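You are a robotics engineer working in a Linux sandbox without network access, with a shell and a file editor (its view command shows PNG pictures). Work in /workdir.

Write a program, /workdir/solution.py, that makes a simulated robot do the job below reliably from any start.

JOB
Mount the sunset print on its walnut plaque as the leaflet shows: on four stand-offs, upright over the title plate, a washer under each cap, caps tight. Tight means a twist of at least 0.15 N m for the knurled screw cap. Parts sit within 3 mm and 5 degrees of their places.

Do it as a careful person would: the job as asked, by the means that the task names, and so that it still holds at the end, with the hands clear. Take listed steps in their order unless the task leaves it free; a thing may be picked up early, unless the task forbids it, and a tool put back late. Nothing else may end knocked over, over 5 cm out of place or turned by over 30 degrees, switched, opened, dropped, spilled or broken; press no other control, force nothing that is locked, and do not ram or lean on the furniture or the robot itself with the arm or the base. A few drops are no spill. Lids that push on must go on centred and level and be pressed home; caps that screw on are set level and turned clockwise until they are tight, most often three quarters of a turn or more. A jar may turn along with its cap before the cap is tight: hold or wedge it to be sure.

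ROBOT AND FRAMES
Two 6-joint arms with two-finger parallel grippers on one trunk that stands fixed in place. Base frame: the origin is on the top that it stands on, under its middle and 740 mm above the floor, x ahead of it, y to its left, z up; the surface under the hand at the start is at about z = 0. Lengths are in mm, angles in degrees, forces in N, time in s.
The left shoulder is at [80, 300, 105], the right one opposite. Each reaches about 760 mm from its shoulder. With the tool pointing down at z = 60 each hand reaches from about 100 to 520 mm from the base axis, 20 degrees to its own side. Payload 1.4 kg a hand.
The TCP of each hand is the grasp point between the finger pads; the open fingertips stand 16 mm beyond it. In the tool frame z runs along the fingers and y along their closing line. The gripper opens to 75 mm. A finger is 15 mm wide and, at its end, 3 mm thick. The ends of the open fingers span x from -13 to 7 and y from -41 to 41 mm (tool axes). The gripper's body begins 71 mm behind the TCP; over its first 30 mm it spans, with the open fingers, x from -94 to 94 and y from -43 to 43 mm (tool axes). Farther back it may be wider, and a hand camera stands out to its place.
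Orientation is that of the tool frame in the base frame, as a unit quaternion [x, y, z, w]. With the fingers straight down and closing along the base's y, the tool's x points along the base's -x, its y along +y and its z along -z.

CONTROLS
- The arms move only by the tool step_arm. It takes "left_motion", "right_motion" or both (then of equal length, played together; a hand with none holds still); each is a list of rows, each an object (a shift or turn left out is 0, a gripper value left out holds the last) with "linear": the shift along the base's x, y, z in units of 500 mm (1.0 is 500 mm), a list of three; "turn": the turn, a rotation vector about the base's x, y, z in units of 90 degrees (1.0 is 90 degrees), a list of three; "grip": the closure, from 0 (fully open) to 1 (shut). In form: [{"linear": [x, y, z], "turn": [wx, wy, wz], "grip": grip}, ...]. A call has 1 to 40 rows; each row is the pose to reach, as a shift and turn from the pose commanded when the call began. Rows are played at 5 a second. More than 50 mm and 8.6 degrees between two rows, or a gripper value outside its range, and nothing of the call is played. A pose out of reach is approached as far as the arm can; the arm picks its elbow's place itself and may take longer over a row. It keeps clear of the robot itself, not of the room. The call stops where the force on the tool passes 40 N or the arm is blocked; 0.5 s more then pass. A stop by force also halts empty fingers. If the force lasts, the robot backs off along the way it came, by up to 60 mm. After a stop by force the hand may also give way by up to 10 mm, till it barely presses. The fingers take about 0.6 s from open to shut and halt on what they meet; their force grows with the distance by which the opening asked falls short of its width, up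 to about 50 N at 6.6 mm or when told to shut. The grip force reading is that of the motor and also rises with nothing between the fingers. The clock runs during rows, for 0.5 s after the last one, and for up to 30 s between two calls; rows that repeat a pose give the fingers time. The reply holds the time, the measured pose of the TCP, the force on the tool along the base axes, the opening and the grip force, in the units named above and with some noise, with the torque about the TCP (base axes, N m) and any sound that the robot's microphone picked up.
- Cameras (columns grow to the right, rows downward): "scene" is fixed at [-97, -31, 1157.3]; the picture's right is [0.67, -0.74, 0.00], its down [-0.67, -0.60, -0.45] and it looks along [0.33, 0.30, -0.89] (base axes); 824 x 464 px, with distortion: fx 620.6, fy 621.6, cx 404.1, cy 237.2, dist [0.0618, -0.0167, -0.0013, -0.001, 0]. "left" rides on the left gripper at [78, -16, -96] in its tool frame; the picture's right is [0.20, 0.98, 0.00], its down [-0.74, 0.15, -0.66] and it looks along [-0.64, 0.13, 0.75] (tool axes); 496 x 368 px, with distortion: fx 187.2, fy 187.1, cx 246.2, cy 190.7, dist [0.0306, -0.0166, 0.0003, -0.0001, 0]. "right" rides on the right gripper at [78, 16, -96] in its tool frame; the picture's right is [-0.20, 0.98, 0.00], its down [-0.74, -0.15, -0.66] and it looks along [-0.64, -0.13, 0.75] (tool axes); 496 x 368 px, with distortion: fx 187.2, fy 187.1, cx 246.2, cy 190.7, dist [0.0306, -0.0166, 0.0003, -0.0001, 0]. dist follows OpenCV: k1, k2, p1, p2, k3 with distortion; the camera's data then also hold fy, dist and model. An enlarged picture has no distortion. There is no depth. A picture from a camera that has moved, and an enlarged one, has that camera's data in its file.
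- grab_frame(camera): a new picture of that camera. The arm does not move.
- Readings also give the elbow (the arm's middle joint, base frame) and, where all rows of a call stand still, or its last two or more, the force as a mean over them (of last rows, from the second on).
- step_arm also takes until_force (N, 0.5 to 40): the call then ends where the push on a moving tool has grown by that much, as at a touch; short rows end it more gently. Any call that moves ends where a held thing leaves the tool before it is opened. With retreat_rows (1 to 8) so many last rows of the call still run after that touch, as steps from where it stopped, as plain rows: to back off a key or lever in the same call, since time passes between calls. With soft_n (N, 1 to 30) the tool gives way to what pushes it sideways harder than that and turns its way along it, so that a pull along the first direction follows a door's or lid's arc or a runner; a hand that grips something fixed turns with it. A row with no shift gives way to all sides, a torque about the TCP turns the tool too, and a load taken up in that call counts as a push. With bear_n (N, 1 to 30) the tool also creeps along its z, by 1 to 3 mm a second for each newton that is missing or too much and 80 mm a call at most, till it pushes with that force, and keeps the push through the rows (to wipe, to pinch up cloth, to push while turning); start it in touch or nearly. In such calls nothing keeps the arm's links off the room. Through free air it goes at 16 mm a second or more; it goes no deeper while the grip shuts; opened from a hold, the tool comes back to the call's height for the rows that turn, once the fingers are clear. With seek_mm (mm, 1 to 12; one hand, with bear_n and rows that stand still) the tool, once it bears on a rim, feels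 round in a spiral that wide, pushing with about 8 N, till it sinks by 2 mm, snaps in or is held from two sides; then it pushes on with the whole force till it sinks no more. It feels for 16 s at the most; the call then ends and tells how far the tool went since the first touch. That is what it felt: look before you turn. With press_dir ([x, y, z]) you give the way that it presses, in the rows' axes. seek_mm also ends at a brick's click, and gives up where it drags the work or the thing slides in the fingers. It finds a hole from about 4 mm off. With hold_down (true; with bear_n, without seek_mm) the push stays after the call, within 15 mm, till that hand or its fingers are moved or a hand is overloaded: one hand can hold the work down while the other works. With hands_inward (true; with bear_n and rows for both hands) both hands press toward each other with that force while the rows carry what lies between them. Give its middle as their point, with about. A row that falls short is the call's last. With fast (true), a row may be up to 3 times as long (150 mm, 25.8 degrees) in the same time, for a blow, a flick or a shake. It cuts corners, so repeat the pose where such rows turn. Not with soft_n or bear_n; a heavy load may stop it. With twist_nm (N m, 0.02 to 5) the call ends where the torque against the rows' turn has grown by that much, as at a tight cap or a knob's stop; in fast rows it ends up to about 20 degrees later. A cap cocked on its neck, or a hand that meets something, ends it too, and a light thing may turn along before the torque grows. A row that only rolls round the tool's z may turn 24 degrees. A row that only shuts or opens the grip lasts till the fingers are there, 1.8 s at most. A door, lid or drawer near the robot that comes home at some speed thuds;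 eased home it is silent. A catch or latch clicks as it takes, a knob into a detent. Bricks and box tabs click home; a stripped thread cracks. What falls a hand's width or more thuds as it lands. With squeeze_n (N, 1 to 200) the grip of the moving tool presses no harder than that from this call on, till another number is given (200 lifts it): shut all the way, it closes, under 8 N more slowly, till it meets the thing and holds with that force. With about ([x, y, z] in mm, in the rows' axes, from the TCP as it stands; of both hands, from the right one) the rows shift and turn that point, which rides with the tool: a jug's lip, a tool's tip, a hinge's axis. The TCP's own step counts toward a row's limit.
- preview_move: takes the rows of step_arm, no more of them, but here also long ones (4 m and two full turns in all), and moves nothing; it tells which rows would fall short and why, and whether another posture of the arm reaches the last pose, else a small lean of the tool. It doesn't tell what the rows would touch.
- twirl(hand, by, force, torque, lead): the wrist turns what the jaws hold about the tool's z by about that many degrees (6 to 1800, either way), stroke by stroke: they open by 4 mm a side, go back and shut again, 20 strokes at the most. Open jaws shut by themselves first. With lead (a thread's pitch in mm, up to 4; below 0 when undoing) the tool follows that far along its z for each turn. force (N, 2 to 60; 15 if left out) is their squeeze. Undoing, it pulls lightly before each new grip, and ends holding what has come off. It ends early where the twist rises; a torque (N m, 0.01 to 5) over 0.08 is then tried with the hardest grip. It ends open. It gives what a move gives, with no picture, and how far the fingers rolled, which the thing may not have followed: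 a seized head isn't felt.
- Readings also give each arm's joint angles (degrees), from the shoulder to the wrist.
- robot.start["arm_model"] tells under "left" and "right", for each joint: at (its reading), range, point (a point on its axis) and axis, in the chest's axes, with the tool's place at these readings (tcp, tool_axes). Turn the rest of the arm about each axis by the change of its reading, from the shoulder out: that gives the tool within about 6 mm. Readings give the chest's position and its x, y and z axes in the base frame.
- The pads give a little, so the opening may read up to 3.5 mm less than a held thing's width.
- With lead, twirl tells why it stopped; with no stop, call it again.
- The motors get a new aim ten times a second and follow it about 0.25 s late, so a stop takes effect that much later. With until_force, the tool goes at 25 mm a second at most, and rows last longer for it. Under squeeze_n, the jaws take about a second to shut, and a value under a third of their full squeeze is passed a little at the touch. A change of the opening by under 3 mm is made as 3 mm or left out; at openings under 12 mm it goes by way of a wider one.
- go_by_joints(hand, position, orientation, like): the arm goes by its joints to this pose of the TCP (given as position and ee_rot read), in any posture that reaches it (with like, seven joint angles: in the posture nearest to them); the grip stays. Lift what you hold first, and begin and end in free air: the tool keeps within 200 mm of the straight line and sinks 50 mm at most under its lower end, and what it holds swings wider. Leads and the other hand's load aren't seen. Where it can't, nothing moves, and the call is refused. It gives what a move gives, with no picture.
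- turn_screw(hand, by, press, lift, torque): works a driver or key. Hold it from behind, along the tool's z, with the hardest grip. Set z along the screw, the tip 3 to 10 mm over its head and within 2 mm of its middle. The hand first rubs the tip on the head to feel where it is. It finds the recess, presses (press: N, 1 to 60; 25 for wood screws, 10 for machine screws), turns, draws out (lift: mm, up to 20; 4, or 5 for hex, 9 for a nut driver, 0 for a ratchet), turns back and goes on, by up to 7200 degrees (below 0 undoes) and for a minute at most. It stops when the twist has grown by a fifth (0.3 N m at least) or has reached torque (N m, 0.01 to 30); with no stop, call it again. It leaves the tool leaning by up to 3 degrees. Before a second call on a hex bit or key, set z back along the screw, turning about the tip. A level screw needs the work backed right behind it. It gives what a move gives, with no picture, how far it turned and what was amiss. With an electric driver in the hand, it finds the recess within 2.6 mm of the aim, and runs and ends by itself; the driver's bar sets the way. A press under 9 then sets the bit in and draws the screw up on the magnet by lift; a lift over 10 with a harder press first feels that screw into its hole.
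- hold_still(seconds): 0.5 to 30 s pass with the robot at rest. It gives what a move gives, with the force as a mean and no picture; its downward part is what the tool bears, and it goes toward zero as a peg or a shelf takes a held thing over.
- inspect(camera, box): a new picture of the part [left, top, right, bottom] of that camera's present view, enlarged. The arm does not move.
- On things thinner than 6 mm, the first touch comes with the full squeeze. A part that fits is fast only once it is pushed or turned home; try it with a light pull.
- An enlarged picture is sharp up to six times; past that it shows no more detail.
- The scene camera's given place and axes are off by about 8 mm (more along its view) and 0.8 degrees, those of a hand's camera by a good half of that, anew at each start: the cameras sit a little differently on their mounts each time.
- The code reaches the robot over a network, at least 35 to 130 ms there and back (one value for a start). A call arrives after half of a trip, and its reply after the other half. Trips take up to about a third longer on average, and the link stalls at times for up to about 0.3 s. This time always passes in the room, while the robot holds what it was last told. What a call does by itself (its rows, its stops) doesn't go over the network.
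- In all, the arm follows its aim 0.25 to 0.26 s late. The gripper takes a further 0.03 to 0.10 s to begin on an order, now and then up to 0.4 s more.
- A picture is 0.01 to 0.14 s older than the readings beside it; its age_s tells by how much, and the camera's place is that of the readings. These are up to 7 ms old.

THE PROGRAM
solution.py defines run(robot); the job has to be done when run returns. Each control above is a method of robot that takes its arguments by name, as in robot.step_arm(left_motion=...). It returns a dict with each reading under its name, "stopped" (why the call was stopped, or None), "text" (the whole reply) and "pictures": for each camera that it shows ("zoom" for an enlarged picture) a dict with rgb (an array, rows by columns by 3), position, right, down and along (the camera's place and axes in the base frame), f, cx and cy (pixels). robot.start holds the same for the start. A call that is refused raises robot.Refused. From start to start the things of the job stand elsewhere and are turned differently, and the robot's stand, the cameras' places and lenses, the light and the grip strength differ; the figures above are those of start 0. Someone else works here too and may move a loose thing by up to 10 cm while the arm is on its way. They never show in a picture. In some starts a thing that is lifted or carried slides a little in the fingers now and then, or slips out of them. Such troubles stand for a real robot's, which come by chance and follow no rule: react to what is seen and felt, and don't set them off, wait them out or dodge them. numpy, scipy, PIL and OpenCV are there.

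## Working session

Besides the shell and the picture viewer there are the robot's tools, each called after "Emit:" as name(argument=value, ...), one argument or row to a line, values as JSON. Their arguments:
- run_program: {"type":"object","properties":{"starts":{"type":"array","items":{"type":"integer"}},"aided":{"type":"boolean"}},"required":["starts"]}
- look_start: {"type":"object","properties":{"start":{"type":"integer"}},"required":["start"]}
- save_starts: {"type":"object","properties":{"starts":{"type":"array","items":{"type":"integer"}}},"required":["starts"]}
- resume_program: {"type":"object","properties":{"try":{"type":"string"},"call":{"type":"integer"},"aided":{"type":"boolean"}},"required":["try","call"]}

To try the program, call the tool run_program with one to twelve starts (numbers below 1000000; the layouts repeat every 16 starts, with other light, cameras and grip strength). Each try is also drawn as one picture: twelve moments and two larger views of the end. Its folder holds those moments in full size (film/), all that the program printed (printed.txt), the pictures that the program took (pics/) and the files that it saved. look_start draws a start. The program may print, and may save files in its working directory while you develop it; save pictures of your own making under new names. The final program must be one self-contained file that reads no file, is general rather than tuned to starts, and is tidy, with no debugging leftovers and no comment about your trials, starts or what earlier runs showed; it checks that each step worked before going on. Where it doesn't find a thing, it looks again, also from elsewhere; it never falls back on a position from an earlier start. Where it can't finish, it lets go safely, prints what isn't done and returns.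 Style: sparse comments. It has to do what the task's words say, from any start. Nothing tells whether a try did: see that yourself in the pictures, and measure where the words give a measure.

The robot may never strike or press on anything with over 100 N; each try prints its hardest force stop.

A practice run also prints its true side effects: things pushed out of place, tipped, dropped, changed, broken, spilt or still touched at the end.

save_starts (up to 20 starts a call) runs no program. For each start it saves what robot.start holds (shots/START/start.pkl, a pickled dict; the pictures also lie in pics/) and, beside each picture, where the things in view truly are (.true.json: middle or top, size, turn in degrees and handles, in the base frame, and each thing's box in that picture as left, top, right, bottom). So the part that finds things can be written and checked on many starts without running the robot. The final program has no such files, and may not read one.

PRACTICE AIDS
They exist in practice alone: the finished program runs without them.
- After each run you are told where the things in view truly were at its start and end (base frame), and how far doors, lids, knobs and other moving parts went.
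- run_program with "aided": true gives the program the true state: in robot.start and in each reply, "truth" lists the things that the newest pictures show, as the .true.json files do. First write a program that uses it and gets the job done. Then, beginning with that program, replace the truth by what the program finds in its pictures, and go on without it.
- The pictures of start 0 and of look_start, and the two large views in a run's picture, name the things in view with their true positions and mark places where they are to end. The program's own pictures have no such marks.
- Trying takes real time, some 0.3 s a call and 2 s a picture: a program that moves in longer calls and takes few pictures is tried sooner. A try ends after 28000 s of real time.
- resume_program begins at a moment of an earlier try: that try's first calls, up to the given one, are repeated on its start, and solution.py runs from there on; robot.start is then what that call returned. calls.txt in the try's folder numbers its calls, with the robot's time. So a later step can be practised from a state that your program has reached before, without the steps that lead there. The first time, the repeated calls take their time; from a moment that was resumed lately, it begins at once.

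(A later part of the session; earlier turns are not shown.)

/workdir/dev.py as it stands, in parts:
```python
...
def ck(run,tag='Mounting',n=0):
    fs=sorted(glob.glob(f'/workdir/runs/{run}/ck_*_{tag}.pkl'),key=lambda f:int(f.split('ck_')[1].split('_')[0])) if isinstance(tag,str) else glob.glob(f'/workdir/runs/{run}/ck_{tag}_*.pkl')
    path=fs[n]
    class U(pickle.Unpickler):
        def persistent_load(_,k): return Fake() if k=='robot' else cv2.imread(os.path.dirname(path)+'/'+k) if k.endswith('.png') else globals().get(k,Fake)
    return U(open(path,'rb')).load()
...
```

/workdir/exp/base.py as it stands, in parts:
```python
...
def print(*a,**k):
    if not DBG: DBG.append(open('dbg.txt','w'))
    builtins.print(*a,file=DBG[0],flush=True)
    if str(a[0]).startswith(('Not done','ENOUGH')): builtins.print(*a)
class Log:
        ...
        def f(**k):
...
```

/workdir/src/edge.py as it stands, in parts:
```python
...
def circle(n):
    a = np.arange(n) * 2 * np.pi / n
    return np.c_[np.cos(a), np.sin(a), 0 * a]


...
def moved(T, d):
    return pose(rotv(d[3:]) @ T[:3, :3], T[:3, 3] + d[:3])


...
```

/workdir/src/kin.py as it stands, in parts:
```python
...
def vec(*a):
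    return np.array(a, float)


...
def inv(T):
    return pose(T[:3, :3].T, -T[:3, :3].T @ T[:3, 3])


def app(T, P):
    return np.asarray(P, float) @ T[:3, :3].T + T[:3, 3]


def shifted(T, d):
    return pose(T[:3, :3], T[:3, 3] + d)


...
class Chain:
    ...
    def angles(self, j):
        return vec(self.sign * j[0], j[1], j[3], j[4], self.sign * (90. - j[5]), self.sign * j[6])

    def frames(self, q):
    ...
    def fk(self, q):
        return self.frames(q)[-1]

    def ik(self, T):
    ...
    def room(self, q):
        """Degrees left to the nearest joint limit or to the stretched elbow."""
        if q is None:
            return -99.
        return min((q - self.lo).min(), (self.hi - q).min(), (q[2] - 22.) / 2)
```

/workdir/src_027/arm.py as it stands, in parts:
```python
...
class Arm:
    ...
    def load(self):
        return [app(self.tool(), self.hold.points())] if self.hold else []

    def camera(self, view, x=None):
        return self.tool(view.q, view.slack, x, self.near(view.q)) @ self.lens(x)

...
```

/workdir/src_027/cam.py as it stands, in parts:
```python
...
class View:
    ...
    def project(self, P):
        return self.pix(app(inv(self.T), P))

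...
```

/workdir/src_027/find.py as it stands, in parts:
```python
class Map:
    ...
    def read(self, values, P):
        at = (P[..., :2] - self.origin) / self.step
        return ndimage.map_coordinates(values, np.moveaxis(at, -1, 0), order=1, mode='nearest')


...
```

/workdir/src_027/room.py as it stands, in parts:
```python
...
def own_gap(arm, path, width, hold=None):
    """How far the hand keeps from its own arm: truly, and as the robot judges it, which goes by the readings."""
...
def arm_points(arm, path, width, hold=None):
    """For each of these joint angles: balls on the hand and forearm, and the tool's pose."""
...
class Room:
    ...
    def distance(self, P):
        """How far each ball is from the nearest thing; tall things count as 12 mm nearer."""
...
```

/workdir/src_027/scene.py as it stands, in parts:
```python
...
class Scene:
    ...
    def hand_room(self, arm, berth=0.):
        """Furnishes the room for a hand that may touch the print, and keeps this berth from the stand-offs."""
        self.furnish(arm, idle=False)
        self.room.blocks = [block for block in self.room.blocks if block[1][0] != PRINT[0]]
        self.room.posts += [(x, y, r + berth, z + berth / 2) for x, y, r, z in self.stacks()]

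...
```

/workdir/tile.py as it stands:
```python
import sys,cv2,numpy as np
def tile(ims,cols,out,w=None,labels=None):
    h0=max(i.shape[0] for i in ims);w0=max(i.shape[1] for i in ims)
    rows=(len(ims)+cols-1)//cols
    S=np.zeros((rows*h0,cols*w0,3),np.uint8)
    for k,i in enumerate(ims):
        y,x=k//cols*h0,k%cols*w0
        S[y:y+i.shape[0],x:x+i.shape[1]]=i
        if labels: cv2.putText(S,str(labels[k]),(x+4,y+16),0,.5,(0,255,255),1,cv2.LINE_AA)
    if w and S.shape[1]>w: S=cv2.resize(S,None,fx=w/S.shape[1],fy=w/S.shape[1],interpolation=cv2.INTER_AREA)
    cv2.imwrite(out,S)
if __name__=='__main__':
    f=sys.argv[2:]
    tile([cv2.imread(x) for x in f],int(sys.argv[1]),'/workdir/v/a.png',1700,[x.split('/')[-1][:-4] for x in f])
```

```bash
cd /workdir; cat src/room.py; python3 - <<'E'
import pickle,numpy as np
np.set_printoptions(precision=1,suppress=True,linewidth=170)
L=pickle.load(open('runs/027_start80/log.pkl','rb'))
for i in range(170,177):
    o=L[i]['out'];print(i,L[i]['name'],len(L[i]['args'].get('left_motion',[])),o['left_position'],o['left_elbow'],o['left_joint angles'],o['left_wrist_force'])
print(L[174]['out']['text'])
for t in L[174]['out']['truth']+L[0]['out']['truth']: print({k:v for k,v in t.items() if k!='box'})
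E
```

```text
FIST = vec((-5., 0., -5., 35.), (-40., 0., -70., 72.), (-44., 0., -150., 45.), (70., 0., -108., 40.))


@functools.cache
def hand_points(sign, width):
    """Balls (x, y, z, radius) that stand for the camera, the wrist and the hand, in the tool frame."""
    side = 16. * sign
    out = [(76, side, -114, 18), (80, side, -100, 16), (-44, 0, -125, 35), (-44, 0, -166, 36)]
    out += [(x, side * (x + 20) / 100, -122, 9) for x in (5, 25, 45)]
    out += [(x, y, z, 14) for x in (-79, -56, -33, -10) for y in (-31, 0, 31) for z in (-80, -92)]
    for z, far, thick in ((16, -5, 2.5), (8, -14.5, 3), (0, -20, 4.2), (-15, -30, 6.5), (-30, -40, 12), (-45, -50, 18),
                          (-62, -62, 26)):
        out += [(x, s * (width / 2 + y), z, 0) for x in np.linspace(far, 7 - .06 * z, 3 if z > -20 else 5)
                for y in (0, thick) for s in (-1, 1)]
    return vec(*out)


@functools.cache
def hand_faces(width):
    return [ConvexHull(hull).equations for hull in hand_hulls(width)]


def carried(F, points):
    return points[:, :3] @ F[:, 6, :3, :3].transpose(0, 2, 1) + F[:, 6, None, :3, 3]


def hand_balls(arm, width, hold=None):
    hand = hand_points(arm.chain.sign, round(width))
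    return np.r_[hand, np.pad(hold.points(), ((0, 0), (0, 1)))] if hold else hand


def own_gap(arm, path, width, hold=None):
    """How far the hand keeps from its own arm: truly, and as the robot judges it, which goes by the readings."""
    def off(P, a, b):
        s = np.clip(((P - a) * (b - a)).sum(-1) / ((b - a) ** 2).sum(-1), 0, 1)
        return np.linalg.norm(P - a - s[..., None] * (b - a), axis=-1)

    gaps = []
    for hand, errors, margin in ((hand_balls(arm, width, hold), arm.belief.x[arm.at][3:9], 0.), (hand_balls(arm, width), 0., 8.)):
        F = np.array([arm.chain.frames(q + errors) for q in path])
        P, (base, shoulder, elbow, wrist) = carried(F, hand), np.moveaxis(F[:, :4, None, :3, 3], 1, 0)
        d = np.minimum(off(P, shoulder, elbow) - 47 - margin, off(P, base - 105 * UP, base - 30 * UP) - 45) - hand[:, 3]
        gaps += [d.min(1), off(P[:, :2], wrist, elbow + 60 * F[:, 2, None, :3, 2]).min(1) - 52]
    return np.min(gaps, 0)


def arm_points(arm, path, width, hold=None):
    """For each of these joint angles: balls on the hand and forearm, and the tool's pose."""
    hand, errors = hand_balls(arm, width, hold), arm.belief.x[arm.at]
    F = np.array([arm.chain.frames(q + errors[3:9]) for q in path])
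    F[..., :3, 3] += errors[:3]
    elbow, wrist = np.moveaxis(F[:, 2:4, None, :3, 3], 1, 0)
    P = np.concatenate([carried(F, hand), wrist + (elbow - wrist) * np.linspace(0, .75, 4)[:, None]], 1)
    return np.dstack([P, np.broadcast_to(np.r_[hand[:, 3], 44, 38, 38, 38], P.shape[:2])]), F[:, 6]


def arm_balls(arm, q, hold=None):
    """A few balls round the forearm, the hand and what it holds."""
    balls = np.r_[FIST, np.pad(hold.points(), ((0, 0), (0, 1)), constant_values=10.)] if hold else FIST
    return np.r_[arm_points(arm, [q], arm.width)[0][0, -4:], np.c_[app(arm.tool(q), balls[:, :3]), balls[:, 3]]]


def arm_hulls(arm, q, width):
    """Convex sets of points round the links, the hand and the camera."""
    errors, tool = arm.belief.x[arm.at], arm.tool(q)
    joints = [F[:3, 3] + errors[:3] for F in arm.chain.frames(q + errors[3:9])]
    wrist, lens = app(tool, (-44., 0., -120.)), (tool @ arm.lens())[:3, 3]
    links = [(joints[0] - 80 * UP, joints[1], 48), (*joints[1:3], 48), (*joints[2:4], 46), (joints[3], joints[4], 42),
             (joints[4], wrist, 36), (wrist, lens, 12), (lens, lens, 24)]
    ball = unit(vec(*(d for d in itertools.product((-1, 0, 1), repeat=3) if any(d))))
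    return [app(tool, hull) for hull in hand_hulls(width)] + [np.r_[a + r * ball, b + r * ball] for a, b, r in links]


class Room:
    """What the arms must keep clear of."""
    TRUNK, CLUTTER = (0., 0., 48., 900.), 32.

    def __init__(self):
        self.grid, self.explained = Map(8), False
        self.blocks, self.posts, self.balls = [], [], []

    def chart(self, views):
        """Where the top is bare, where things stand on it, and where it ends at the wall and the leaflets."""
        grid, bare = self.grid, 0
        for view in views:
            view.source.place(view)
            c, weight = grid.seen(view, 0.)
            bare = bare + np.array([weight * is_table(c), weight])
        x, y = grid.xy[..., 0], grid.xy[..., 1]
        bare = ndimage.binary_opening((bare[0] > .3 * bare[1]) & (bare[1] > .002), np.ones((2, 2)))
        self.wall = y[0][bare[(x[:, 0] > 80) & (x[:, 0] < 640)].sum(0) > 6].max()
        for T, size, _ in self.blocks:
            self.explained |= within(app(inv(T), np.dstack([grid.xy, 0 * x])), size, 30)
        for px, py, r, top in self.posts:
            self.explained |= np.hypot(x - px, y - py) < r + 18 + top / 3 * (top < 100)
        bare |= self.explained
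        tall = ndimage.binary_opening(~bare, np.ones((9, 9)), border_value=1) & (x > 400) & (y < self.wall - 30)
        self.fronts = ndimage.minimum_filter1d(np.where(tall, x, 720.).min(0), 5)
        self.open = ndimage.distance_transform_edt(bare | ~ndimage.binary_opening(~bare, np.ones((2, 2)))) * grid.step - 8

    def front(self, y):
        return np.interp(y, self.grid.xy[0, :, 1], self.fronts)

    def distance(self, P):
        """How far each ball is from the nearest thing; tall things count as 12 mm nearer."""
        x, y, z, r = np.moveaxis(P, -1, 0)
        d = np.minimum(self.wall - y, (self.front(y) + z / 2 - x) * .89) - 12
        d = np.minimum(d, np.maximum(self.grid.read(self.open, P), z - self.CLUTTER))
        for T, size, low in self.blocks:
            out = np.abs(app(inv(T), P[..., :3])[..., :2]) - size[:2]
            out = np.concatenate([out, np.maximum(z - size[2], low - z)[..., None]], -1)
            d = np.minimum(d, np.linalg.norm(np.maximum(out, 0), axis=-1) + np.minimum(out.max(-1), 0))
        for px, py, radius, top in [self.TRUNK, *self.posts]:
            side, over = np.hypot(x - px, y - py) - radius - 12 * (top > 100), z - top
            d = np.minimum(d, np.hypot(np.maximum(side, 0), np.maximum(over, 0)) + np.minimum(np.maximum(side, over), 0))
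        for *centre, radius in self.balls:
            d = np.minimum(d, np.linalg.norm(P[..., :3] - centre, axis=-1) - radius - 12)
        return d - r

    def clearance(self, arm, path, width, hold=None):
        """The least distance kept at each of these joint angles. Only the fingers may come down to the table."""
        P, tools = arm_points(arm, path, width, hold)
        d = np.minimum(self.distance(P), np.where(P[..., 3] > 0, P[..., 2] - P[..., 3], 8 * P[..., 2] + 8))
        d = np.minimum(d.min(1), own_gap(arm, path, width, hold))
        pins = vec(*((x, y, top - low) for x, y, r, top in self.posts if r < 5 for low in (2, 9, 16)))
        if len(pins):
            pins = (pins - tools[:, None, :3, 3]) @ tools[:, :3, :3]
            for faces in hand_faces(round(width)) + ([ConvexHull(hold.points()).equations] if hold else []):
                d = np.minimum(d, (pins @ faces[:, :3].T + faces[:, 3]).max(2).min(1) - 3)
        return d

    def passes(self, arm, path, width, margin):
        """Whether a path in the joints keeps the margin, or near its ends what they keep."""
        dense = np.concatenate([np.linspace(a, b, int(np.abs(a - b).max() / 2) + 2) for a, b in zip(path, path[1:])])
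        d = self.clearance(arm, dense, width, arm.hold)
        tips = np.array([arm.chain.fk(q)[:3, 3] for q in dense])
        need = [min(d[i], margin) - 1 + .15 * np.linalg.norm(tips - tips[i], axis=1) for i in (0, -1)]
        return d[-1] > 0 and (d >= np.minimum(np.minimum(*need), margin)).all()

    def route(self, arm, start, goal, width, margin=12.):
        """A clear path in the joints, or None."""
        def raised(q, by):
            return [q for q in [leaning(arm, shifted(arm.tool(q), by * UP))] if q is not None]

        def tucked(q):
            return [vec(q[0], 8., 84., 78., .5 * q[4], q[5])]

        choices = [([], []), (raised(start, 45), []), ([], raised(goal, 45)), (raised(start, 45), raised(goal, 45)),
                   (raised(start, 90), raised(goal, 90))]
        choices += [(a + tucked(start), tucked(goal) + b) for a, b in choices[3:]]
        for a, b in choices:
            if self.passes(arm, [start, *a, *b, goal], width, margin):
                return [*a, *b, goal]
        path = self.explore(arm, start, goal, width, margin)
        for i in range(len(path) - 2, 0, -1):
            if self.passes(arm, [path[i - 1], path[i + 1]], width, margin):
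                del path[i]
        return path[1:] or None

    def explore(self, arm, start, goal, width, margin):
        """Grows random paths from both ends till two of them meet."""
        rng, trees = np.random.default_rng(0), ([[start]], [[goal]])
        for n in range(1200 if self.clearance(arm, [goal], width, arm.hold)[0] > 0 else 0):
            via = start + (goal - start) * rng.random(6) + rng.normal(0, 1, 6) * (20, 18, 25, 25, 30, 30) - (0, 10, 15, 0, 0, 0)
            own, other = (min(trees[(n + k) % 2], key=lambda path: np.linalg.norm(path[-1] - via)) for k in (0, 1))
            via = own[-1] + (via - own[-1]) * min(1., 45 / np.linalg.norm(via - own[-1]))
            if arm.chain.room(via) > 2 and self.clearance(arm, [via], width, arm.hold)[0] > margin + 3:
                if self.passes(arm, [own[-1], via], width, margin):
                    trees[n % 2].append(own + [via])
                    if self.passes(arm, [via, other[-1]], width, margin):
                        return (own + [via] + other[::-1])[::-1 if n % 2 else 1]
        return []


def leaning(arm, T, room=2.5):
    """Joint angles for this pose, the fingers swung outward as far as that takes."""
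    across = np.cross(unit((T[:3, 3] - arm.chain.base) * [1, 1, 0]), UP)
    for lean in range(0, 49, 4):
        q = arm.solve(pose(rotv(lean * across) @ T[:3, :3], T[:3, 3]))
        if arm.chain.room(q) > room:
            return q
    return None
170 step_arm 8 [244.9, 450.5, 74.6] [77.0, 407.0, 354.1] [-80.8, 19.6, 0.0, 132.2, 59.0, 11.6, -30.2] [0.7, -2.7, -0.9]
171 step_arm 4 [244.9, 450.4, 67.1] [78.1, 413.1, 351.0] [-80.8, 21.1, 0.0, 132.7, 57.1, 11.7, -29.4] [0.4, 1.1, 0.3]
172 step_arm 3 [245.0, 449.6, 66.2] [78.1, 413.1, 351.0] [-80.8, 21.1, 0.0, 133.1, 56.2, 11.8, -28.1] [-0.1, 0.7, 0.3]
173 step_arm 6 [243.7, 450.1, 49.8] [80.0, 428.0, 344.8] [-80.9, 24.6, 0.0, 133.0, 54.3, 12.1, -31.5] [1.8, -1.3, 2.2]
174 step_arm 15 [224.7, 458.1, 57.0] [72.8, 442.0, 338.8] [-84.9, 27.7, 0.0, 127.0, 71.4, 16.2, -50.4] [-2.3, 1.5, 0.3]
175 step_arm 3 [225.0, 457.9, 57.1] [72.8, 442.0, 338.8] [-84.9, 27.6, 0.0, 127.0, 71.4, 16.2, -50.3] [-1.4, 1.7, -0.8]
176 step_arm 6 [225.3, 455.8, 91.4] [70.8, 416.0, 351.0] [-84.8, 21.4, 0.0, 125.8, 78.7, 16.1, -49.9] [-0.2, -0.6, -1.6]
clock: 275.1
left_position: [224.7, 458.1, 57.0]
left_ee_rot: [-0.443, 0.633, -0.499, 0.392]
left_wrist_force: [-2.3, 1.5, 0.3]
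left_ft_torque: [0.01, 0.04, -0.01]
left_width: 21.6
left_grip_force: 0.0
left_joint angles: [-84.9, 27.7, 0.0, 127.0, 71.4, 16.2, -50.4]
left_elbow: [72.8, 442.0, 338.8]
right_position: [85.7, -546.5, 192.8]
right_ee_rot: [0.131, 0.986, -0.095, 0.039]
right_wrist_force: [0.2, 0.2, -0.1]
right_ft_torque: [0.0, 0.02, -0.01]
right_width: 0.0
right_grip_force: 38.2
right_joint angles: [-75.1, -10.0, 0.0, 98.3, 80.0, 90.1, -60.0]
right_elbow: [53.0, -275.0, 365.1]
left joints allow a turn about the tool's z of: [10.0, -180.0]
the left forearm leant on something, up to 25 N
chest position: [-0.1, -0.1, 105.0]
chest axes: [[1.0, 0.0001, 0.0], [-0.0001, 1.0, 0.0001], [0.0, -0.0001, 1.0]]
stops so far: 1
stopped in row 13 (left hand): the arm was blocked (forearm on something outside); the commanded pose is now the measured one
{'name': 'walnut plaque', 'centre': [299.0, 420.0, 25.0], 'size': [244.0, 183.0, 51.0], 'yaw': -91.0, 'tilt': 0, 'foot_top_z': [0.0, 51.0]}
{'name': 'sunset metal print', 'centre': [307.0, 421.0, 40.0], 'size': [203.0, 127.0, 1.0], 'yaw': -91.0, 'tilt': 0, 'foot_top_z': [39.0, 40.0]}
{'name': 'stand-off barrel', 'centre': [355.0, 333.0, 30.0], 'size': [21.0, 21.0, 19.0], 'yaw': 126.0, 'tilt': 0, 'foot_top_z': [20.0, 39.0]}
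{'name': 'nylon washer', 'centre': [266.0, 227.0, 19.0], 'size': [21.0, 21.0, 3.0], 'yaw': -169.0, 'tilt': 0, 'foot_top_z': [17.0, 20.0]}
{'name': 'stand-off barrel', 'centre': [259.0, 335.0, 30.0], 'size': [21.0, 21.0, 19.0], 'yaw': 4.0, 'tilt': 0, 'foot_top_z': [20.0, 39.0]}
{'name': 'nylon washer', 'centre': [276.0, 176.0, 19.0], 'size': [21.0, 21.0, 3.0], 'yaw': -169.0, 'tilt': 0, 'foot_top_z': [17.0, 20.0]}
{'name': 'stand-off barrel', 'centre': [357.0, 505.0, 30.0], 'size': [21.0, 21.0, 19.0], 'yaw': -73.0, 'tilt': 0, 'foot_top_z': [20.0, 39.0]}
{'name': 'nylon washer', 'centre': [287.0, 125.0, 19.0], 'size': [21.0, 21.0, 3.0], 'yaw': -169.0, 'tilt': 0, 'foot_top_z': [17.0, 20.0]}
{'name': 'stand-off barrel', 'centre': [260.0, 507.0, 30.0], 'size': [21.0, 21.0, 19.0], 'yaw': -54.0, 'tilt': 0, 'foot_top_z': [20.0, 39.0]}
{'name': 'nylon washer', 'centre': [297.0, 74.0, 19.0], 'size': [21.0, 21.0, 3.0], 'yaw': -169.0, 'tilt': 0, 'foot_top_z': [17.0, 20.0]}
{'name': 'knurled screw cap', 'centre': [164.0, 497.0, 6.0], 'size': [22.0, 22.0, 12.0], 'yaw': 69.0, 'tilt': 0, 'foot_top_z': [0.0, 12.0]}
{'name': 'knurled screw cap', 'centre': [444.0, 546.0, 6.0], 'size': [22.0, 22.0, 12.0], 'yaw': -31.0, 'tilt': 0, 'foot_top_z': [0.0, 12.0]}
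{'name': 'knurled screw cap', 'centre': [158.0, 77.0, 6.0], 'size': [22.0, 22.0, 12.0], 'yaw': -35.0, 'tilt': 0, 'foot_top_z': [0.0, 12.0]}
{'name': 'knurled screw cap', 'centre': [490.0, 138.0, 6.0], 'size': [22.0, 22.0, 12.0], 'yaw': 176.0, 'tilt': 0, 'foot_top_z': [0.0, 12.0]}
{'name': 'small photo panel', 'centre': [283.0, -622.0, 18.0], 'size': [51.0, 76.0, 1.0], 'yaw': -88.0, 'tilt': 0, 'foot_top_z': [17.0, 18.0]}
{'name': 'register board', 'centre': [298.0, -430.0, 15.0], 'size': [236.0, 144.0, 30.0], 'yaw': -90.0, 'tilt': 0, 'foot_top_z': [0.0, 30.0]}
{'name': 'walnut plaque', 'centre': [299.0, 420.0, 25.0], 'size': [244.0, 183.0, 51.0], 'yaw': -91.0, 'tilt': 0, 'foot_top_z': [0.0, 51.0]}
{'name': 'sunset metal print', 'centre': [376.0, 707.0, 41.0], 'size': [203.0, 127.0, 1.0], 'yaw': -85.0, 'tilt': 0, 'foot_top_z': [40.0, 41.0]}
{'name': 'stand-off barrel', 'centre': [337.0, 209.0, 18.0], 'size': [21.0, 21.0, 19.0], 'yaw': 7.0, 'tilt': 0, 'foot_top_z': [8.0, 27.0]}
{'name': 'nylon washer', 'centre': [266.0, 227.0, 19.0], 'size': [21.0, 21.0, 3.0], 'yaw': -169.0, 'tilt': 0, 'foot_top_z': [17.0, 20.0]}
{'name': 'stand-off barrel', 'centre': [471.0, 286.0, 10.0], 'size': [21.0, 21.0, 19.0], 'yaw': 172.0, 'tilt': 0, 'foot_top_z': [0.0, 19.0]}
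{'name': 'nylon washer', 'centre': [277.0, 176.0, 19.0], 'size': [21.0, 21.0, 3.0], 'yaw': -169.0, 'tilt': 0, 'foot_top_z': [17.0, 20.0]}
{'name': 'stand-off barrel', 'centre': [153.0, 254.0, 10.0], 'size': [21.0, 21.0, 19.0], 'yaw': -2.0, 'tilt': 0, 'foot_top_z': [0.0, 19.0]}
{'name': 'nylon washer', 'centre': [287.0, 125.0, 19.0], 'size': [21.0, 21.0, 3.0], 'yaw': -169.0, 'tilt': 0, 'foot_top_z': [17.0, 20.0]}
{'name': 'stand-off barrel', 'centre': [400.0, 12.0, 10.0], 'size': [21.0, 21.0, 19.0], 'yaw': 48.0, 'tilt': 0, 'foot_top_z': [0.0, 19.0]}
{'name': 'nylon washer', 'centre': [297.0, 74.0, 19.0], 'size': [21.0, 21.0, 3.0], 'yaw': -169.0, 'tilt': 0, 'foot_top_z': [17.0, 20.0]}
{'name': 'knurled screw cap', 'centre': [164.0, 497.0, 6.0], 'size': [22.0, 22.0, 12.0], 'yaw': 69.0, 'tilt': 0, 'foot_top_z': [0.0, 12.0]}
{'name': 'knurled screw cap', 'centre': [444.0, 546.0, 6.0], 'size': [22.0, 22.0, 12.0], 'yaw': -31.0, 'tilt': 0, 'foot_top_z': [0.0, 12.0]}
{'name': 'knurled screw cap', 'centre': [158.0, 77.0, 6.0], 'size': [22.0, 22.0, 12.0], 'yaw': -35.0, 'tilt': 0, 'foot_top_z': [0.0, 12.0]}
{'name': 'knurled screw cap', 'centre': [490.0, 138.0, 6.0], 'size': [22.0, 22.0, 12.0], 'yaw': 176.0, 'tilt': 0, 'foot_top_z': [0.0, 12.0]}
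{'name': 'hardware board', 'centre': [338.0, 162.0, 10.0], 'size': [210.0, 170.0, 20.0], 'yaw': -79.0, 'tilt': 0, 'foot_top_z': [0.0, 21.0]}
{'name': 'window frame', 'centre': [463.0, -160.0, 14.0], 'size': [245.0, 124.0, 28.0], 'yaw': -92.0, 'tilt': 0, 'foot_top_z': [0.0, 28.0]}
```

```bash
cd /workdir; sed -n 60,129p src/kin.py; cat > t26.py <<'E'
exec(open('/workdir/dev.py').read())
S=ck('027_start80','Mounting',1)[0];L=pickle.load(open('runs/027_start80/log.pkl','rb'));a=S.left
S.hand_room(a,5.)
e=a.belief.x[a.at];print(e[:9])
for i in (170,173,174):
    q=a.chain.angles(L[i]['out']['left_joint angles'])
    F=a.chain.frames(q+e[3:9]);print(i,q,[ (f[:3,3]+e[:3]).round() for f in F],'\n  z',F[6][:3,2],'x',F[6][:3,0])
    P,T=arm_points(a,[q],22);d=S.room.distance(P)[0];j=d.argmin();print('  min',d.min(),j,P[0,j],'own',own_gap(a,[q],22),'low',(P[0,:,2]-P[0,:,3]).min(), P[0,:4],P[0,-4:])
E
python3 t26.py; ls runs/027_start80/film
```

```text
def app(T, P):
    return np.asarray(P, float) @ T[:3, :3].T + T[:3, 3]


def shifted(T, d):
    return pose(T[:3, :3], T[:3, 3] + d)


def heading(v):
    return math.degrees(math.atan2(v[1], v[0]))


def down(yaw, lean=0.):
    """Fingers down, the camera looking toward yaw; lean swings the fingertips that way."""
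    return rz(yaw) @ ry(180. - lean)


def facing(T):
    """The yaw of a tool pose whose fingers point down."""
    return heading(np.cross(T[:3, 1], UP))


class Chain:
    """Kinematics of one arm. Angles: base, shoulder, elbow, wrist pitch, wrist yaw, roll."""
    SHOULDER, UPPER, FORE, DROP, WRIST = 20., 264., 245., 60., 74.
    HAND = vec(-44., 0., -166.3)

    def __init__(self, side, model, chest_z):
        self.sign = 1. if side == 'right' else -1.
        self.base = vec(*model['point'][0][:2], chest_z)
        lim = np.array([self.angles(r) for r in np.array(model['range']).T])
        self.lo, self.hi = lim.min(0), lim.max(0)

    def angles(self, j):
        return vec(self.sign * j[0], j[1], j[3], j[4], self.sign * (90. - j[5]), self.sign * j[6])

    def frames(self, q):
        R = rz(q[0])
        out = [pose(R, self.base)]
        for step, turn in (((self.SHOULDER, 0, 0), ry(q[1])), ((0, 0, self.UPPER), ry(q[2] - 90.)),
                           ((self.FORE, 0, self.DROP), ry(q[3])), ((self.WRIST, 0, 0), rz(q[4])),
                           ((0, 0, 0), rx(q[5]))):
            out.append(out[-1] @ pose(turn, step))
        return out + [out[-1] @ pose(ry(90.)) @ pose(p=-self.HAND)]

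    def fk(self, q):
        return self.frames(q)[-1]

    def ik(self, T):
        w = app(T, self.HAND) - self.base
        a1 = heading(w)
        M = rz(-a1) @ T[:3, :3] @ ry(-90.)
        a5 = math.degrees(math.asin(np.clip(M[1, 0], -1, 1)))
        pitch = math.degrees(math.atan2(-M[2, 0], M[0, 0]))
        a6 = math.degrees(math.atan2(-M[1, 2], M[1, 1]))
        r = math.hypot(w[0], w[1]) - self.SHOULDER - self.WRIST * math.cos(math.radians(pitch))
        h = w[2] + self.WRIST * math.sin(math.radians(pitch))
        d, fore = math.hypot(r, h), math.hypot(self.FORE, self.DROP)
        if not abs(self.UPPER - fore) + 1 < d < self.UPPER + fore - .01:
            return None
        a2 = math.degrees(math.atan2(r, h) - math.acos((self.UPPER ** 2 + d * d - fore ** 2) / (2 * self.UPPER * d)))
        bend = 180. - math.degrees(math.acos((self.UPPER ** 2 + fore ** 2 - d * d) / (2 * self.UPPER * fore)))
        a3 = bend + math.degrees(math.atan2(self.DROP, self.FORE))
        return vec(a1, a2, a3, wrap(pitch - a2 - a3 + 90.), a5, a6)

    def room(self, q):
        """Degrees left to the nearest joint limit or to the stretched elbow."""
        if q is None:
            return -99.
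        return min((q - self.lo).min(), (self.hi - q).min(), (q[2] - 22.) / 2)
[-2.99  2.78  1.02  0.14  0.3   0.25 -0.89 -0.96 -1.14]
170 [ 80.8  19.6 132.2  59.  -78.4  30.2] [array([ 57., 303., 106.]), array([ 60., 323., 106.]), array([ 74., 411., 354.]), array([101., 576., 165.]), array([ 95., 539., 101.]), array([ 95., 539., 101.]), array([243., 455.,  76.])] 
  z [ 0.96 -0.25 -0.16] x [-0.25 -0.97  0.03]
  min 25.739199716886194 70 [233.02 488.17  60.39   0.  ] own [23.46] low 41.856027377317844 [[117.82 409.64 112.55  18.  ]
 [130.22 402.31 110.45  16.  ]
 [134.15 528.77  94.71  35.  ]
 [ 94.96 538.91 101.24  36.  ]] [[100.58 576.03 165.07  44.  ]
 [ 94.01 534.84 212.37  38.  ]
 [ 87.45 493.65 259.66  38.  ]
 [ 80.88 452.47 306.96  38.  ]]
173 [ 80.9  24.6 133.   54.3 -77.9  31.5] [array([ 57., 303., 106.]), array([ 60., 323., 106.]), array([ 77., 432., 345.]), array([100., 577., 140.]), array([ 94., 539.,  77.]), array([ 94., 539.,  77.]), array([242., 455.,  51.])] 
  z [ 0.95 -0.25 -0.16] x [-0.25 -0.97  0.03]
  min 6.900890080458716 23 [168.63 507.12  32.9   14.  ] own [28.97] low 17.56231951736233 [[116.64 409.62  88.01  18.  ]
 [128.99 402.21  85.82  16.  ]
 [133.65 528.71  70.55  35.  ]
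 [ 94.56 539.07  77.3   36.  ]] [[100.31 577.41 140.4   44.  ]
 [ 94.59 541.14 191.67  38.  ]
 [ 88.87 504.88 242.94  38.  ]
 [ 83.16 468.61 294.21  38.  ]]
174 [ 84.9  27.7 127.   71.4 -73.8  50.4] [array([ 57., 303., 106.]), array([ 59., 323., 106.]), array([ 69., 446., 339.]), array([ 83., 603., 142.]), array([ 78., 550.,  90.]), array([ 78., 550.,  90.]), array([223., 463.,  58.])] 
  z [ 0.94 -0.27 -0.18] x [-0.28 -0.96 -0.04]
  min 17.655191378487288 29 [145.29 496.72  42.4   14.  ] own [25.45] low 28.395850500147986 [[ 96.53 419.2   91.14  18.  ]
 [108.63 411.58  88.4   16.  ]
 [117.48 538.64  82.53  35.  ]
 [ 78.73 549.75  90.05  36.  ]] [[ 83.03 602.65 141.73  44.  ]
 [ 79.64 563.53 191.08  38.  ]
 [ 76.24 524.42 240.42  38.  ]
 [ 72.85 485.3  289.77  38.  ]]
00_0s.png
01_51s.png
02_87s.png
03_141s.png
04_236s.png
05_336s.png
06_516s.png
07_670s.png
08_825s.png
09_1022s.png
10_1198s.png
11_1431s.png
```

```bash
cd /workdir; cat > t27.py <<'E'
exec(open('/workdir/dev.py').read())
d='runs/027_start80/'
v=load(d+'pics/000_scene.png');im=cv2.resize(v.rgb[:,:,::-1],None,fx=2,fy=2)
for p in ((83,603,142),(83,650,142),(83,650,0),(60,300,0)):
    cv2.circle(im,tuple((v.project(vec(*p))*2).astype(int).tolist()),6,(0,0,255),2)
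f=cv2.resize(cv2.imread(d+'film/04_236s.png'),None,fx=1.3,fy=1.3);g=cv2.resize(cv2.imread(d+'film/05_336s.png'),None,fx=1.3,fy=1.3)
top=np.zeros((f.shape[0],im.shape[1]+20,3),np.uint8);top[:,:f.shape[1]]=f;top[:,f.shape[1]:2*f.shape[1]]=g
cv2.imwrite('v/a.png',np.r_[np.pad(im,((0,0),(0,20),(0,0))),top])
print([f.split('/')[-1] for f in sorted(glob.glob(d+'pics/*.png')) if 160<int(f.split('/')[-1][:3])<215])
E
python3 t27.py
```

```text
['167_left.png', '168_zoom.png', '170_left.png', '171_zoom.png', '173_left.png', '174_zoom.png', '178_zoom.png', '183_left.png', '184_zoom.png', '195_zoom.png', '198_left.png', '211_left.png', '213_left.png']
```

View /workdir/v/a.png

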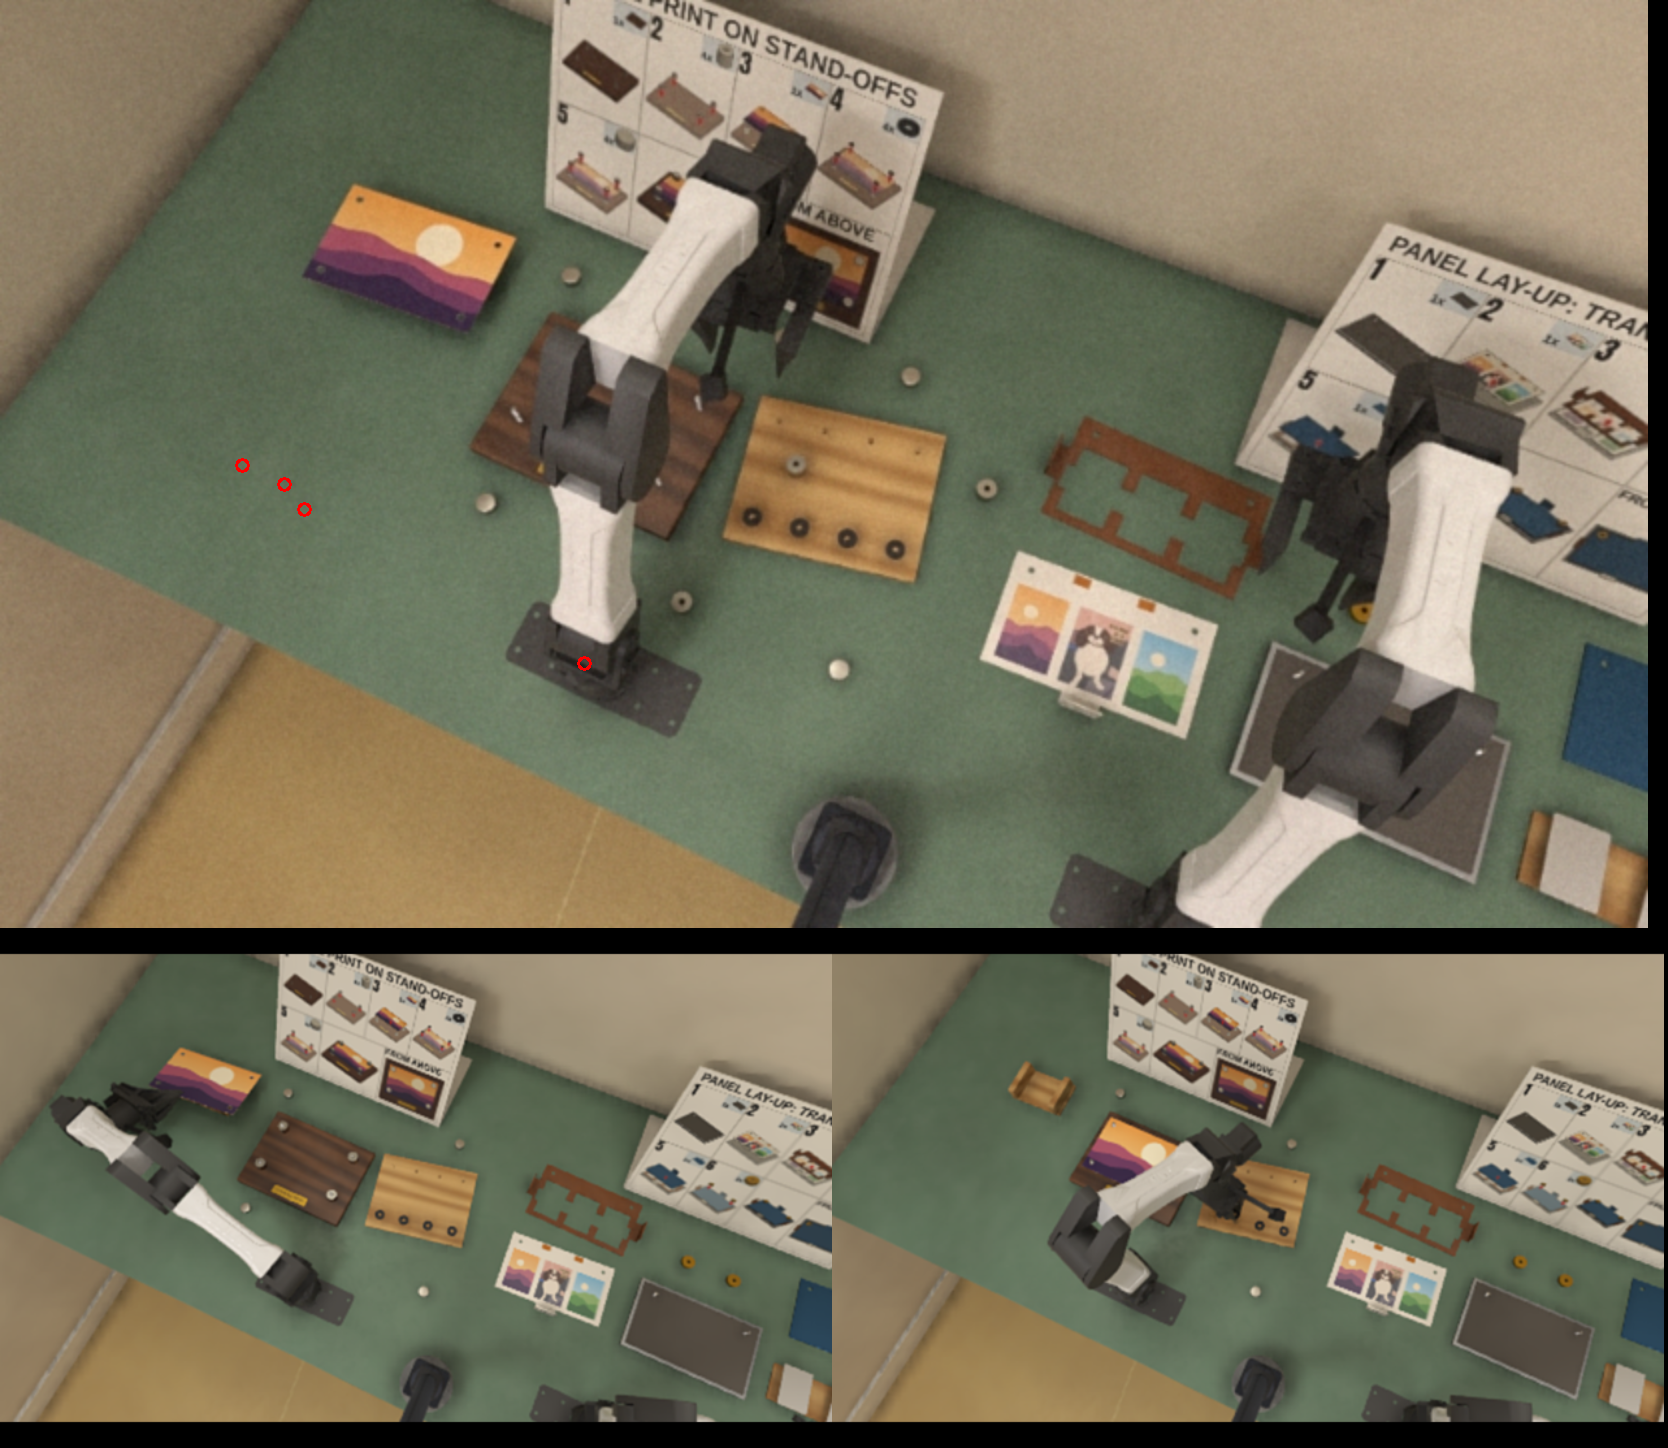

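```bash
cd /workdir; cat t2.py; cat > t26.py <<'E'
exec(open('/workdir/dev.py').read())
S=ck('027_start80','Mounting',1)[0];L=pickle.load(open('runs/027_start80/log.pkl','rb'));a=S.left
print(a.chain.lo,a.chain.hi)
c0=int(sorted(glob.glob('runs/027_start80/ck_*_Mounting.pkl'),key=lambda f:int(f.split('ck_')[1].split('_')[0]))[1].split('ck_')[1].split('_')[0])
cmd=a.chain.fk(a.aim);e=a.belief.x[a.at]
for i in range(c0+1,175):
    rows=L[i]['args'].get('left_motion') if L[i]['name']=='step_arm' else None
    if not rows: continue
    for w in rows:
        T=moved(cmd,np.r_[vec(*w.get('linear',[0]*3))*500,vec(*w.get('turn',[0]*3))*90])
        if i>=173:
            q=a.chain.ik(T);F=a.chain.frames(q+e[3:9]);print(i,q,[(f[:3,3]+e[:3]).round() for f in F[3:5]],T[:3,3].round())
    cmd=T
E
python3 t26.py; grep -l "leant on" runs/0*/printed.txt 2>/dev/null | head; python3 - <<'E'
import pickle,glob
for d in sorted(glob.glob('/workdir/runs/02[2-7]_start*')):
    try: L=pickle.load(open(d+'/log.pkl','rb'))
    except Exception: continue
    for i,e in enumerate(L):
        if e['out'] and 'text' in e['out']:
            for l in e['out']['text'].split('\n'):
                if 'leant' in l or 'blocked' in l or 'rammed' in l: print(d[14:],i,e['tag'],l[:130],e['out'].get('left_joint angles') if 'left' in l else e['out'].get('right_joint angles'))
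E
```

```text
exec(open('dev.py').read())
import sys
run=sys.argv[1];a0,a1=int(sys.argv[2]),int(sys.argv[3])
L=pickle.load(open('runs/'+run+'/log.pkl','rb'));st=L[0]['out']
ch={s:Chain(s,st['arm_model'][s],st['chest position'][2]) for s in('left','right')}
cmd={s:ch[s].fk(ch[s].angles(st[s+'_joint angles'])) for s in ch}
for n,e in enumerate(L):
    if e['name']=='go_by_joints' and e['out']: cmd[e['args']['hand']]=pose(Rot.from_quat(e['args']['orientation']).as_matrix(),e['args']['position'])
    if e['name']!='step_arm' or not e['out']: continue
    for s in ch:
        if s+'_motion' in e['args']:
            w={'linear':[0,0,0],'turn':[0,0,0],**e['args'][s+'_motion'][-1]};cmd[s]=moved(cmd[s],np.r_[vec(*w['linear'])*500,vec(*w['turn'])*90]);q=ch[s].angles(e['out'][s+'_joint angles']);a=ch[s].ik(cmd[s])
            if a0<=n<=a1: print(n,s[0],len(e['args'][s+'_motion']),'step',(vec(*w['linear'])*500).round(1),(vec(*w['turn'])*90).round(1),w.get('grip') and round(w['grip'],2),'cmd-q',None if a is None else (a-q).round(1),'q',q.round(1),'F',e['out'][s+'_wrist_force'],'w',e['out'][s+'_width'],e['out']['stopped'],'OOR' if 'reach' in e['out']['text'] else '')
            if e['out']['stopped']: cmd[s]=ch[s].fk(q)
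[-173.  -88.    2.  -88.  -88. -118.] [148. 118. 175.  88.  88. 118.]
173 [ 81.25  22.24 133.35  55.16 -77.32  29.18] [array([ 98., 575., 150.]), array([ 93., 538.,  86.])] [242. 450.  58.]
173 [ 81.31  23.35 133.38  54.54 -77.23  30.01] [array([ 98., 576., 145.]), array([ 92., 538.,  82.])] [242. 450.  53.]
173 [ 81.39  24.47 133.39  53.94 -77.12  30.81] [array([ 98., 576., 140.]), array([ 92., 538.,  77.])] [242. 450.  48.]
173 [ 81.47  25.49 133.38  53.4  -77.02  31.5 ] [array([ 97., 577., 135.]), array([ 92., 538.,  73.])] [241. 450.  43.]
173 [ 81.5   25.83 133.38  53.22 -76.98  31.73] [array([ 97., 577., 134.]), array([ 92., 538.,  71.])] [241. 450.  42.]
173 [ 81.5   25.83 133.38  53.22 -76.98  31.73] [array([ 97., 577., 134.]), array([ 92., 538.,  71.])] [241. 450.  42.]
174 [ 82.    26.19 131.82  57.72 -76.66  34.77] [array([ 96., 583., 136.]), array([ 90., 541.,  76.])] [239. 451.  47.]
174 [ 82.51  26.78 131.41  59.6  -76.37  36.77] [array([ 93., 585., 134.]), array([ 88., 541.,  76.])] [237. 451.  47.]
174 [ 83.03  27.37 131.    61.48 -76.08  38.77] [array([ 91., 587., 133.]), array([ 86., 541.,  76.])] [234. 451.  48.]
174 [ 83.54  27.97 130.59  63.36 -75.79  40.77] [array([ 89., 589., 131.]), array([ 83., 541.,  76.])] [232. 451.  48.]
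174 [ 83.73  28.19 130.44  64.07 -75.68  41.52] [array([ 88., 590., 130.]), array([ 83., 541.,  76.])] [231. 451.  48.]
174 [ 84.17  28.58 130.21  65.18 -75.38  42.77] [array([ 86., 591., 129.]), array([ 81., 541.,  76.])] [230. 451.  48.]
174 [ 84.86  29.22 129.85  66.97 -74.9   44.77] [array([ 82., 593., 127.]), array([ 78., 541.,  75.])] [227. 450.  48.]
174 [ 85.55  29.85 129.49  68.75 -74.43  46.77] [array([ 79., 595., 125.]), array([ 75., 540.,  75.])] [224. 450.  48.]
174 [ 86.23  30.47 129.15  70.49 -73.97  48.71] [array([ 76., 597., 123.]), array([ 72., 540.,  75.])] [221. 450.  49.]
174 [ 86.25  30.49 129.14  70.54 -73.95  48.77] [array([ 76., 597., 123.]), array([ 72., 540.,  75.])] [221. 450.  49.]
174 [ 87.16  31.15 128.8   72.28 -73.26  50.77] [array([ 71., 599., 120.]), array([ 68., 540.,  75.])] [217. 450.  49.]
174 [ 88.06  31.81 128.46  74.02 -72.57  52.77] [array([ 66., 600., 118.]), array([ 64., 540.,  74.])] [213. 450.  49.]
174 [ 88.57  32.18 128.27  75.   -72.19  53.89] [array([ 64., 601., 117.]), array([ 62., 540.,  74.])] [211. 450.  49.]
174 [ 88.74  32.31 128.21  75.32 -72.06  54.27] [array([ 63., 601., 116.]), array([ 62., 540.,  74.])] [211. 450.  49.]
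174 [ 88.74  32.31 128.21  75.32 -72.06  54.27] [array([ 63., 601., 116.]), array([ 62., 540.,  74.])] [211. 450.  49.]
026_start78 172 Mounting the left forearm leant on something, up to 16 N [-100.5, 35.0, 0.0, 114.1, 79.9, 24.1, -53.0]
027_start80 173 Mounting the left forearm leant on something, up to 5 N [-80.9, 24.6, 0.0, 133.0, 54.3, 12.1, -31.5]
027_start80 174 Mounting the left forearm leant on something, up to 25 N [-84.9, 27.7, 0.0, 127.0, 71.4, 16.2, -50.4]
027_start80 174 Mounting stopped in row 13 (left hand): the arm was blocked (forearm on something outside); the commanded pose is now the measured one [-84.9, 27.7, 0.0, 127.0, 71.4, 16.2, -50.4]
027_start80 175 Mounting the left forearm leant on something, up to 5 N [-84.9, 27.6, 0.0, 127.0, 71.4, 16.2, -50.3]
```

```bash
cd /workdir; cat > t27.py <<'E'
exec(open('/workdir/dev.py').read())
ims=[]
for run in ('027_start80','027_start81','027_start84','027_start86','027_start91','027_start94'):
    S=ck(run,'Hardware',0)[0];L=pickle.load(open(f'runs/{run}/log.pkl','rb'))
    v=load(f'runs/{run}/pics/000_scene.png');v.T=S.overhead.camera()
    for a in S.arms:
        e=a.belief.x[a.at];q=a.chain.angles(L[0]['out'][a.side+'_joint angles']);F=a.chain.frames(q+e[3:9]);F=[shifted(f,e[:3]) for f in F]
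        z=3;im=cv2.resize(v.rgb[:,:,::-1],None,fx=z,fy=z,interpolation=cv2.INTER_CUBIC);im=np.clip(im*1.5,0,255).astype(np.uint8)
        for p,r,col in ((F[3][:3,3],44,(255,0,0)),(F[4][:3,3],36,(255,0,0)),(app(F[3],(80,0,60)),40,(0,0,255)),(app(F[3],(30,0,45)),40,(0,0,255))):
            cv2.circle(im,tuple((v.project(p)*z).astype(int).tolist()),int(r*z*v.f[0]/app(inv(v.T),p)[2]),col,1)
        c=(v.project(F[4][:3,3])*z).astype(int)+600;im=np.pad(im,((600,600),(600,600),(0,0)))
        if 600<c[0]<600+824*z and 600<c[1]<600+464*z: ims.append(im[c[1]-280:c[1]+280,c[0]-280:c[0]+280])
tile(ims[:9],3,'v/a.png',1700)
for run,i in (('026_start78',172),('027_start80',173),('027_start80',174)):
    S=ck(run,'Mounting',1)[0];L=pickle.load(open(f'runs/{run}/log.pkl','rb'));a=S.left;e=a.belief.x[a.at]
    q=a.chain.angles(L[i]['out']['left_joint angles']);F=shifted(a.chain.frames(q+e[3:9])[3],e[:3]);print(F[2],app(F,(80,0,60)))
E
python3 t27.py
```

```text
[ -0.6    0.    -0.8  136.84] [ 13.05 613.78  40.75]
[ -0.85   0.    -0.52 140.4 ] [101.75 586.55  40.83]
[ -0.7    0.    -0.72 141.73] [ 81.7  587.25  42.93]
```

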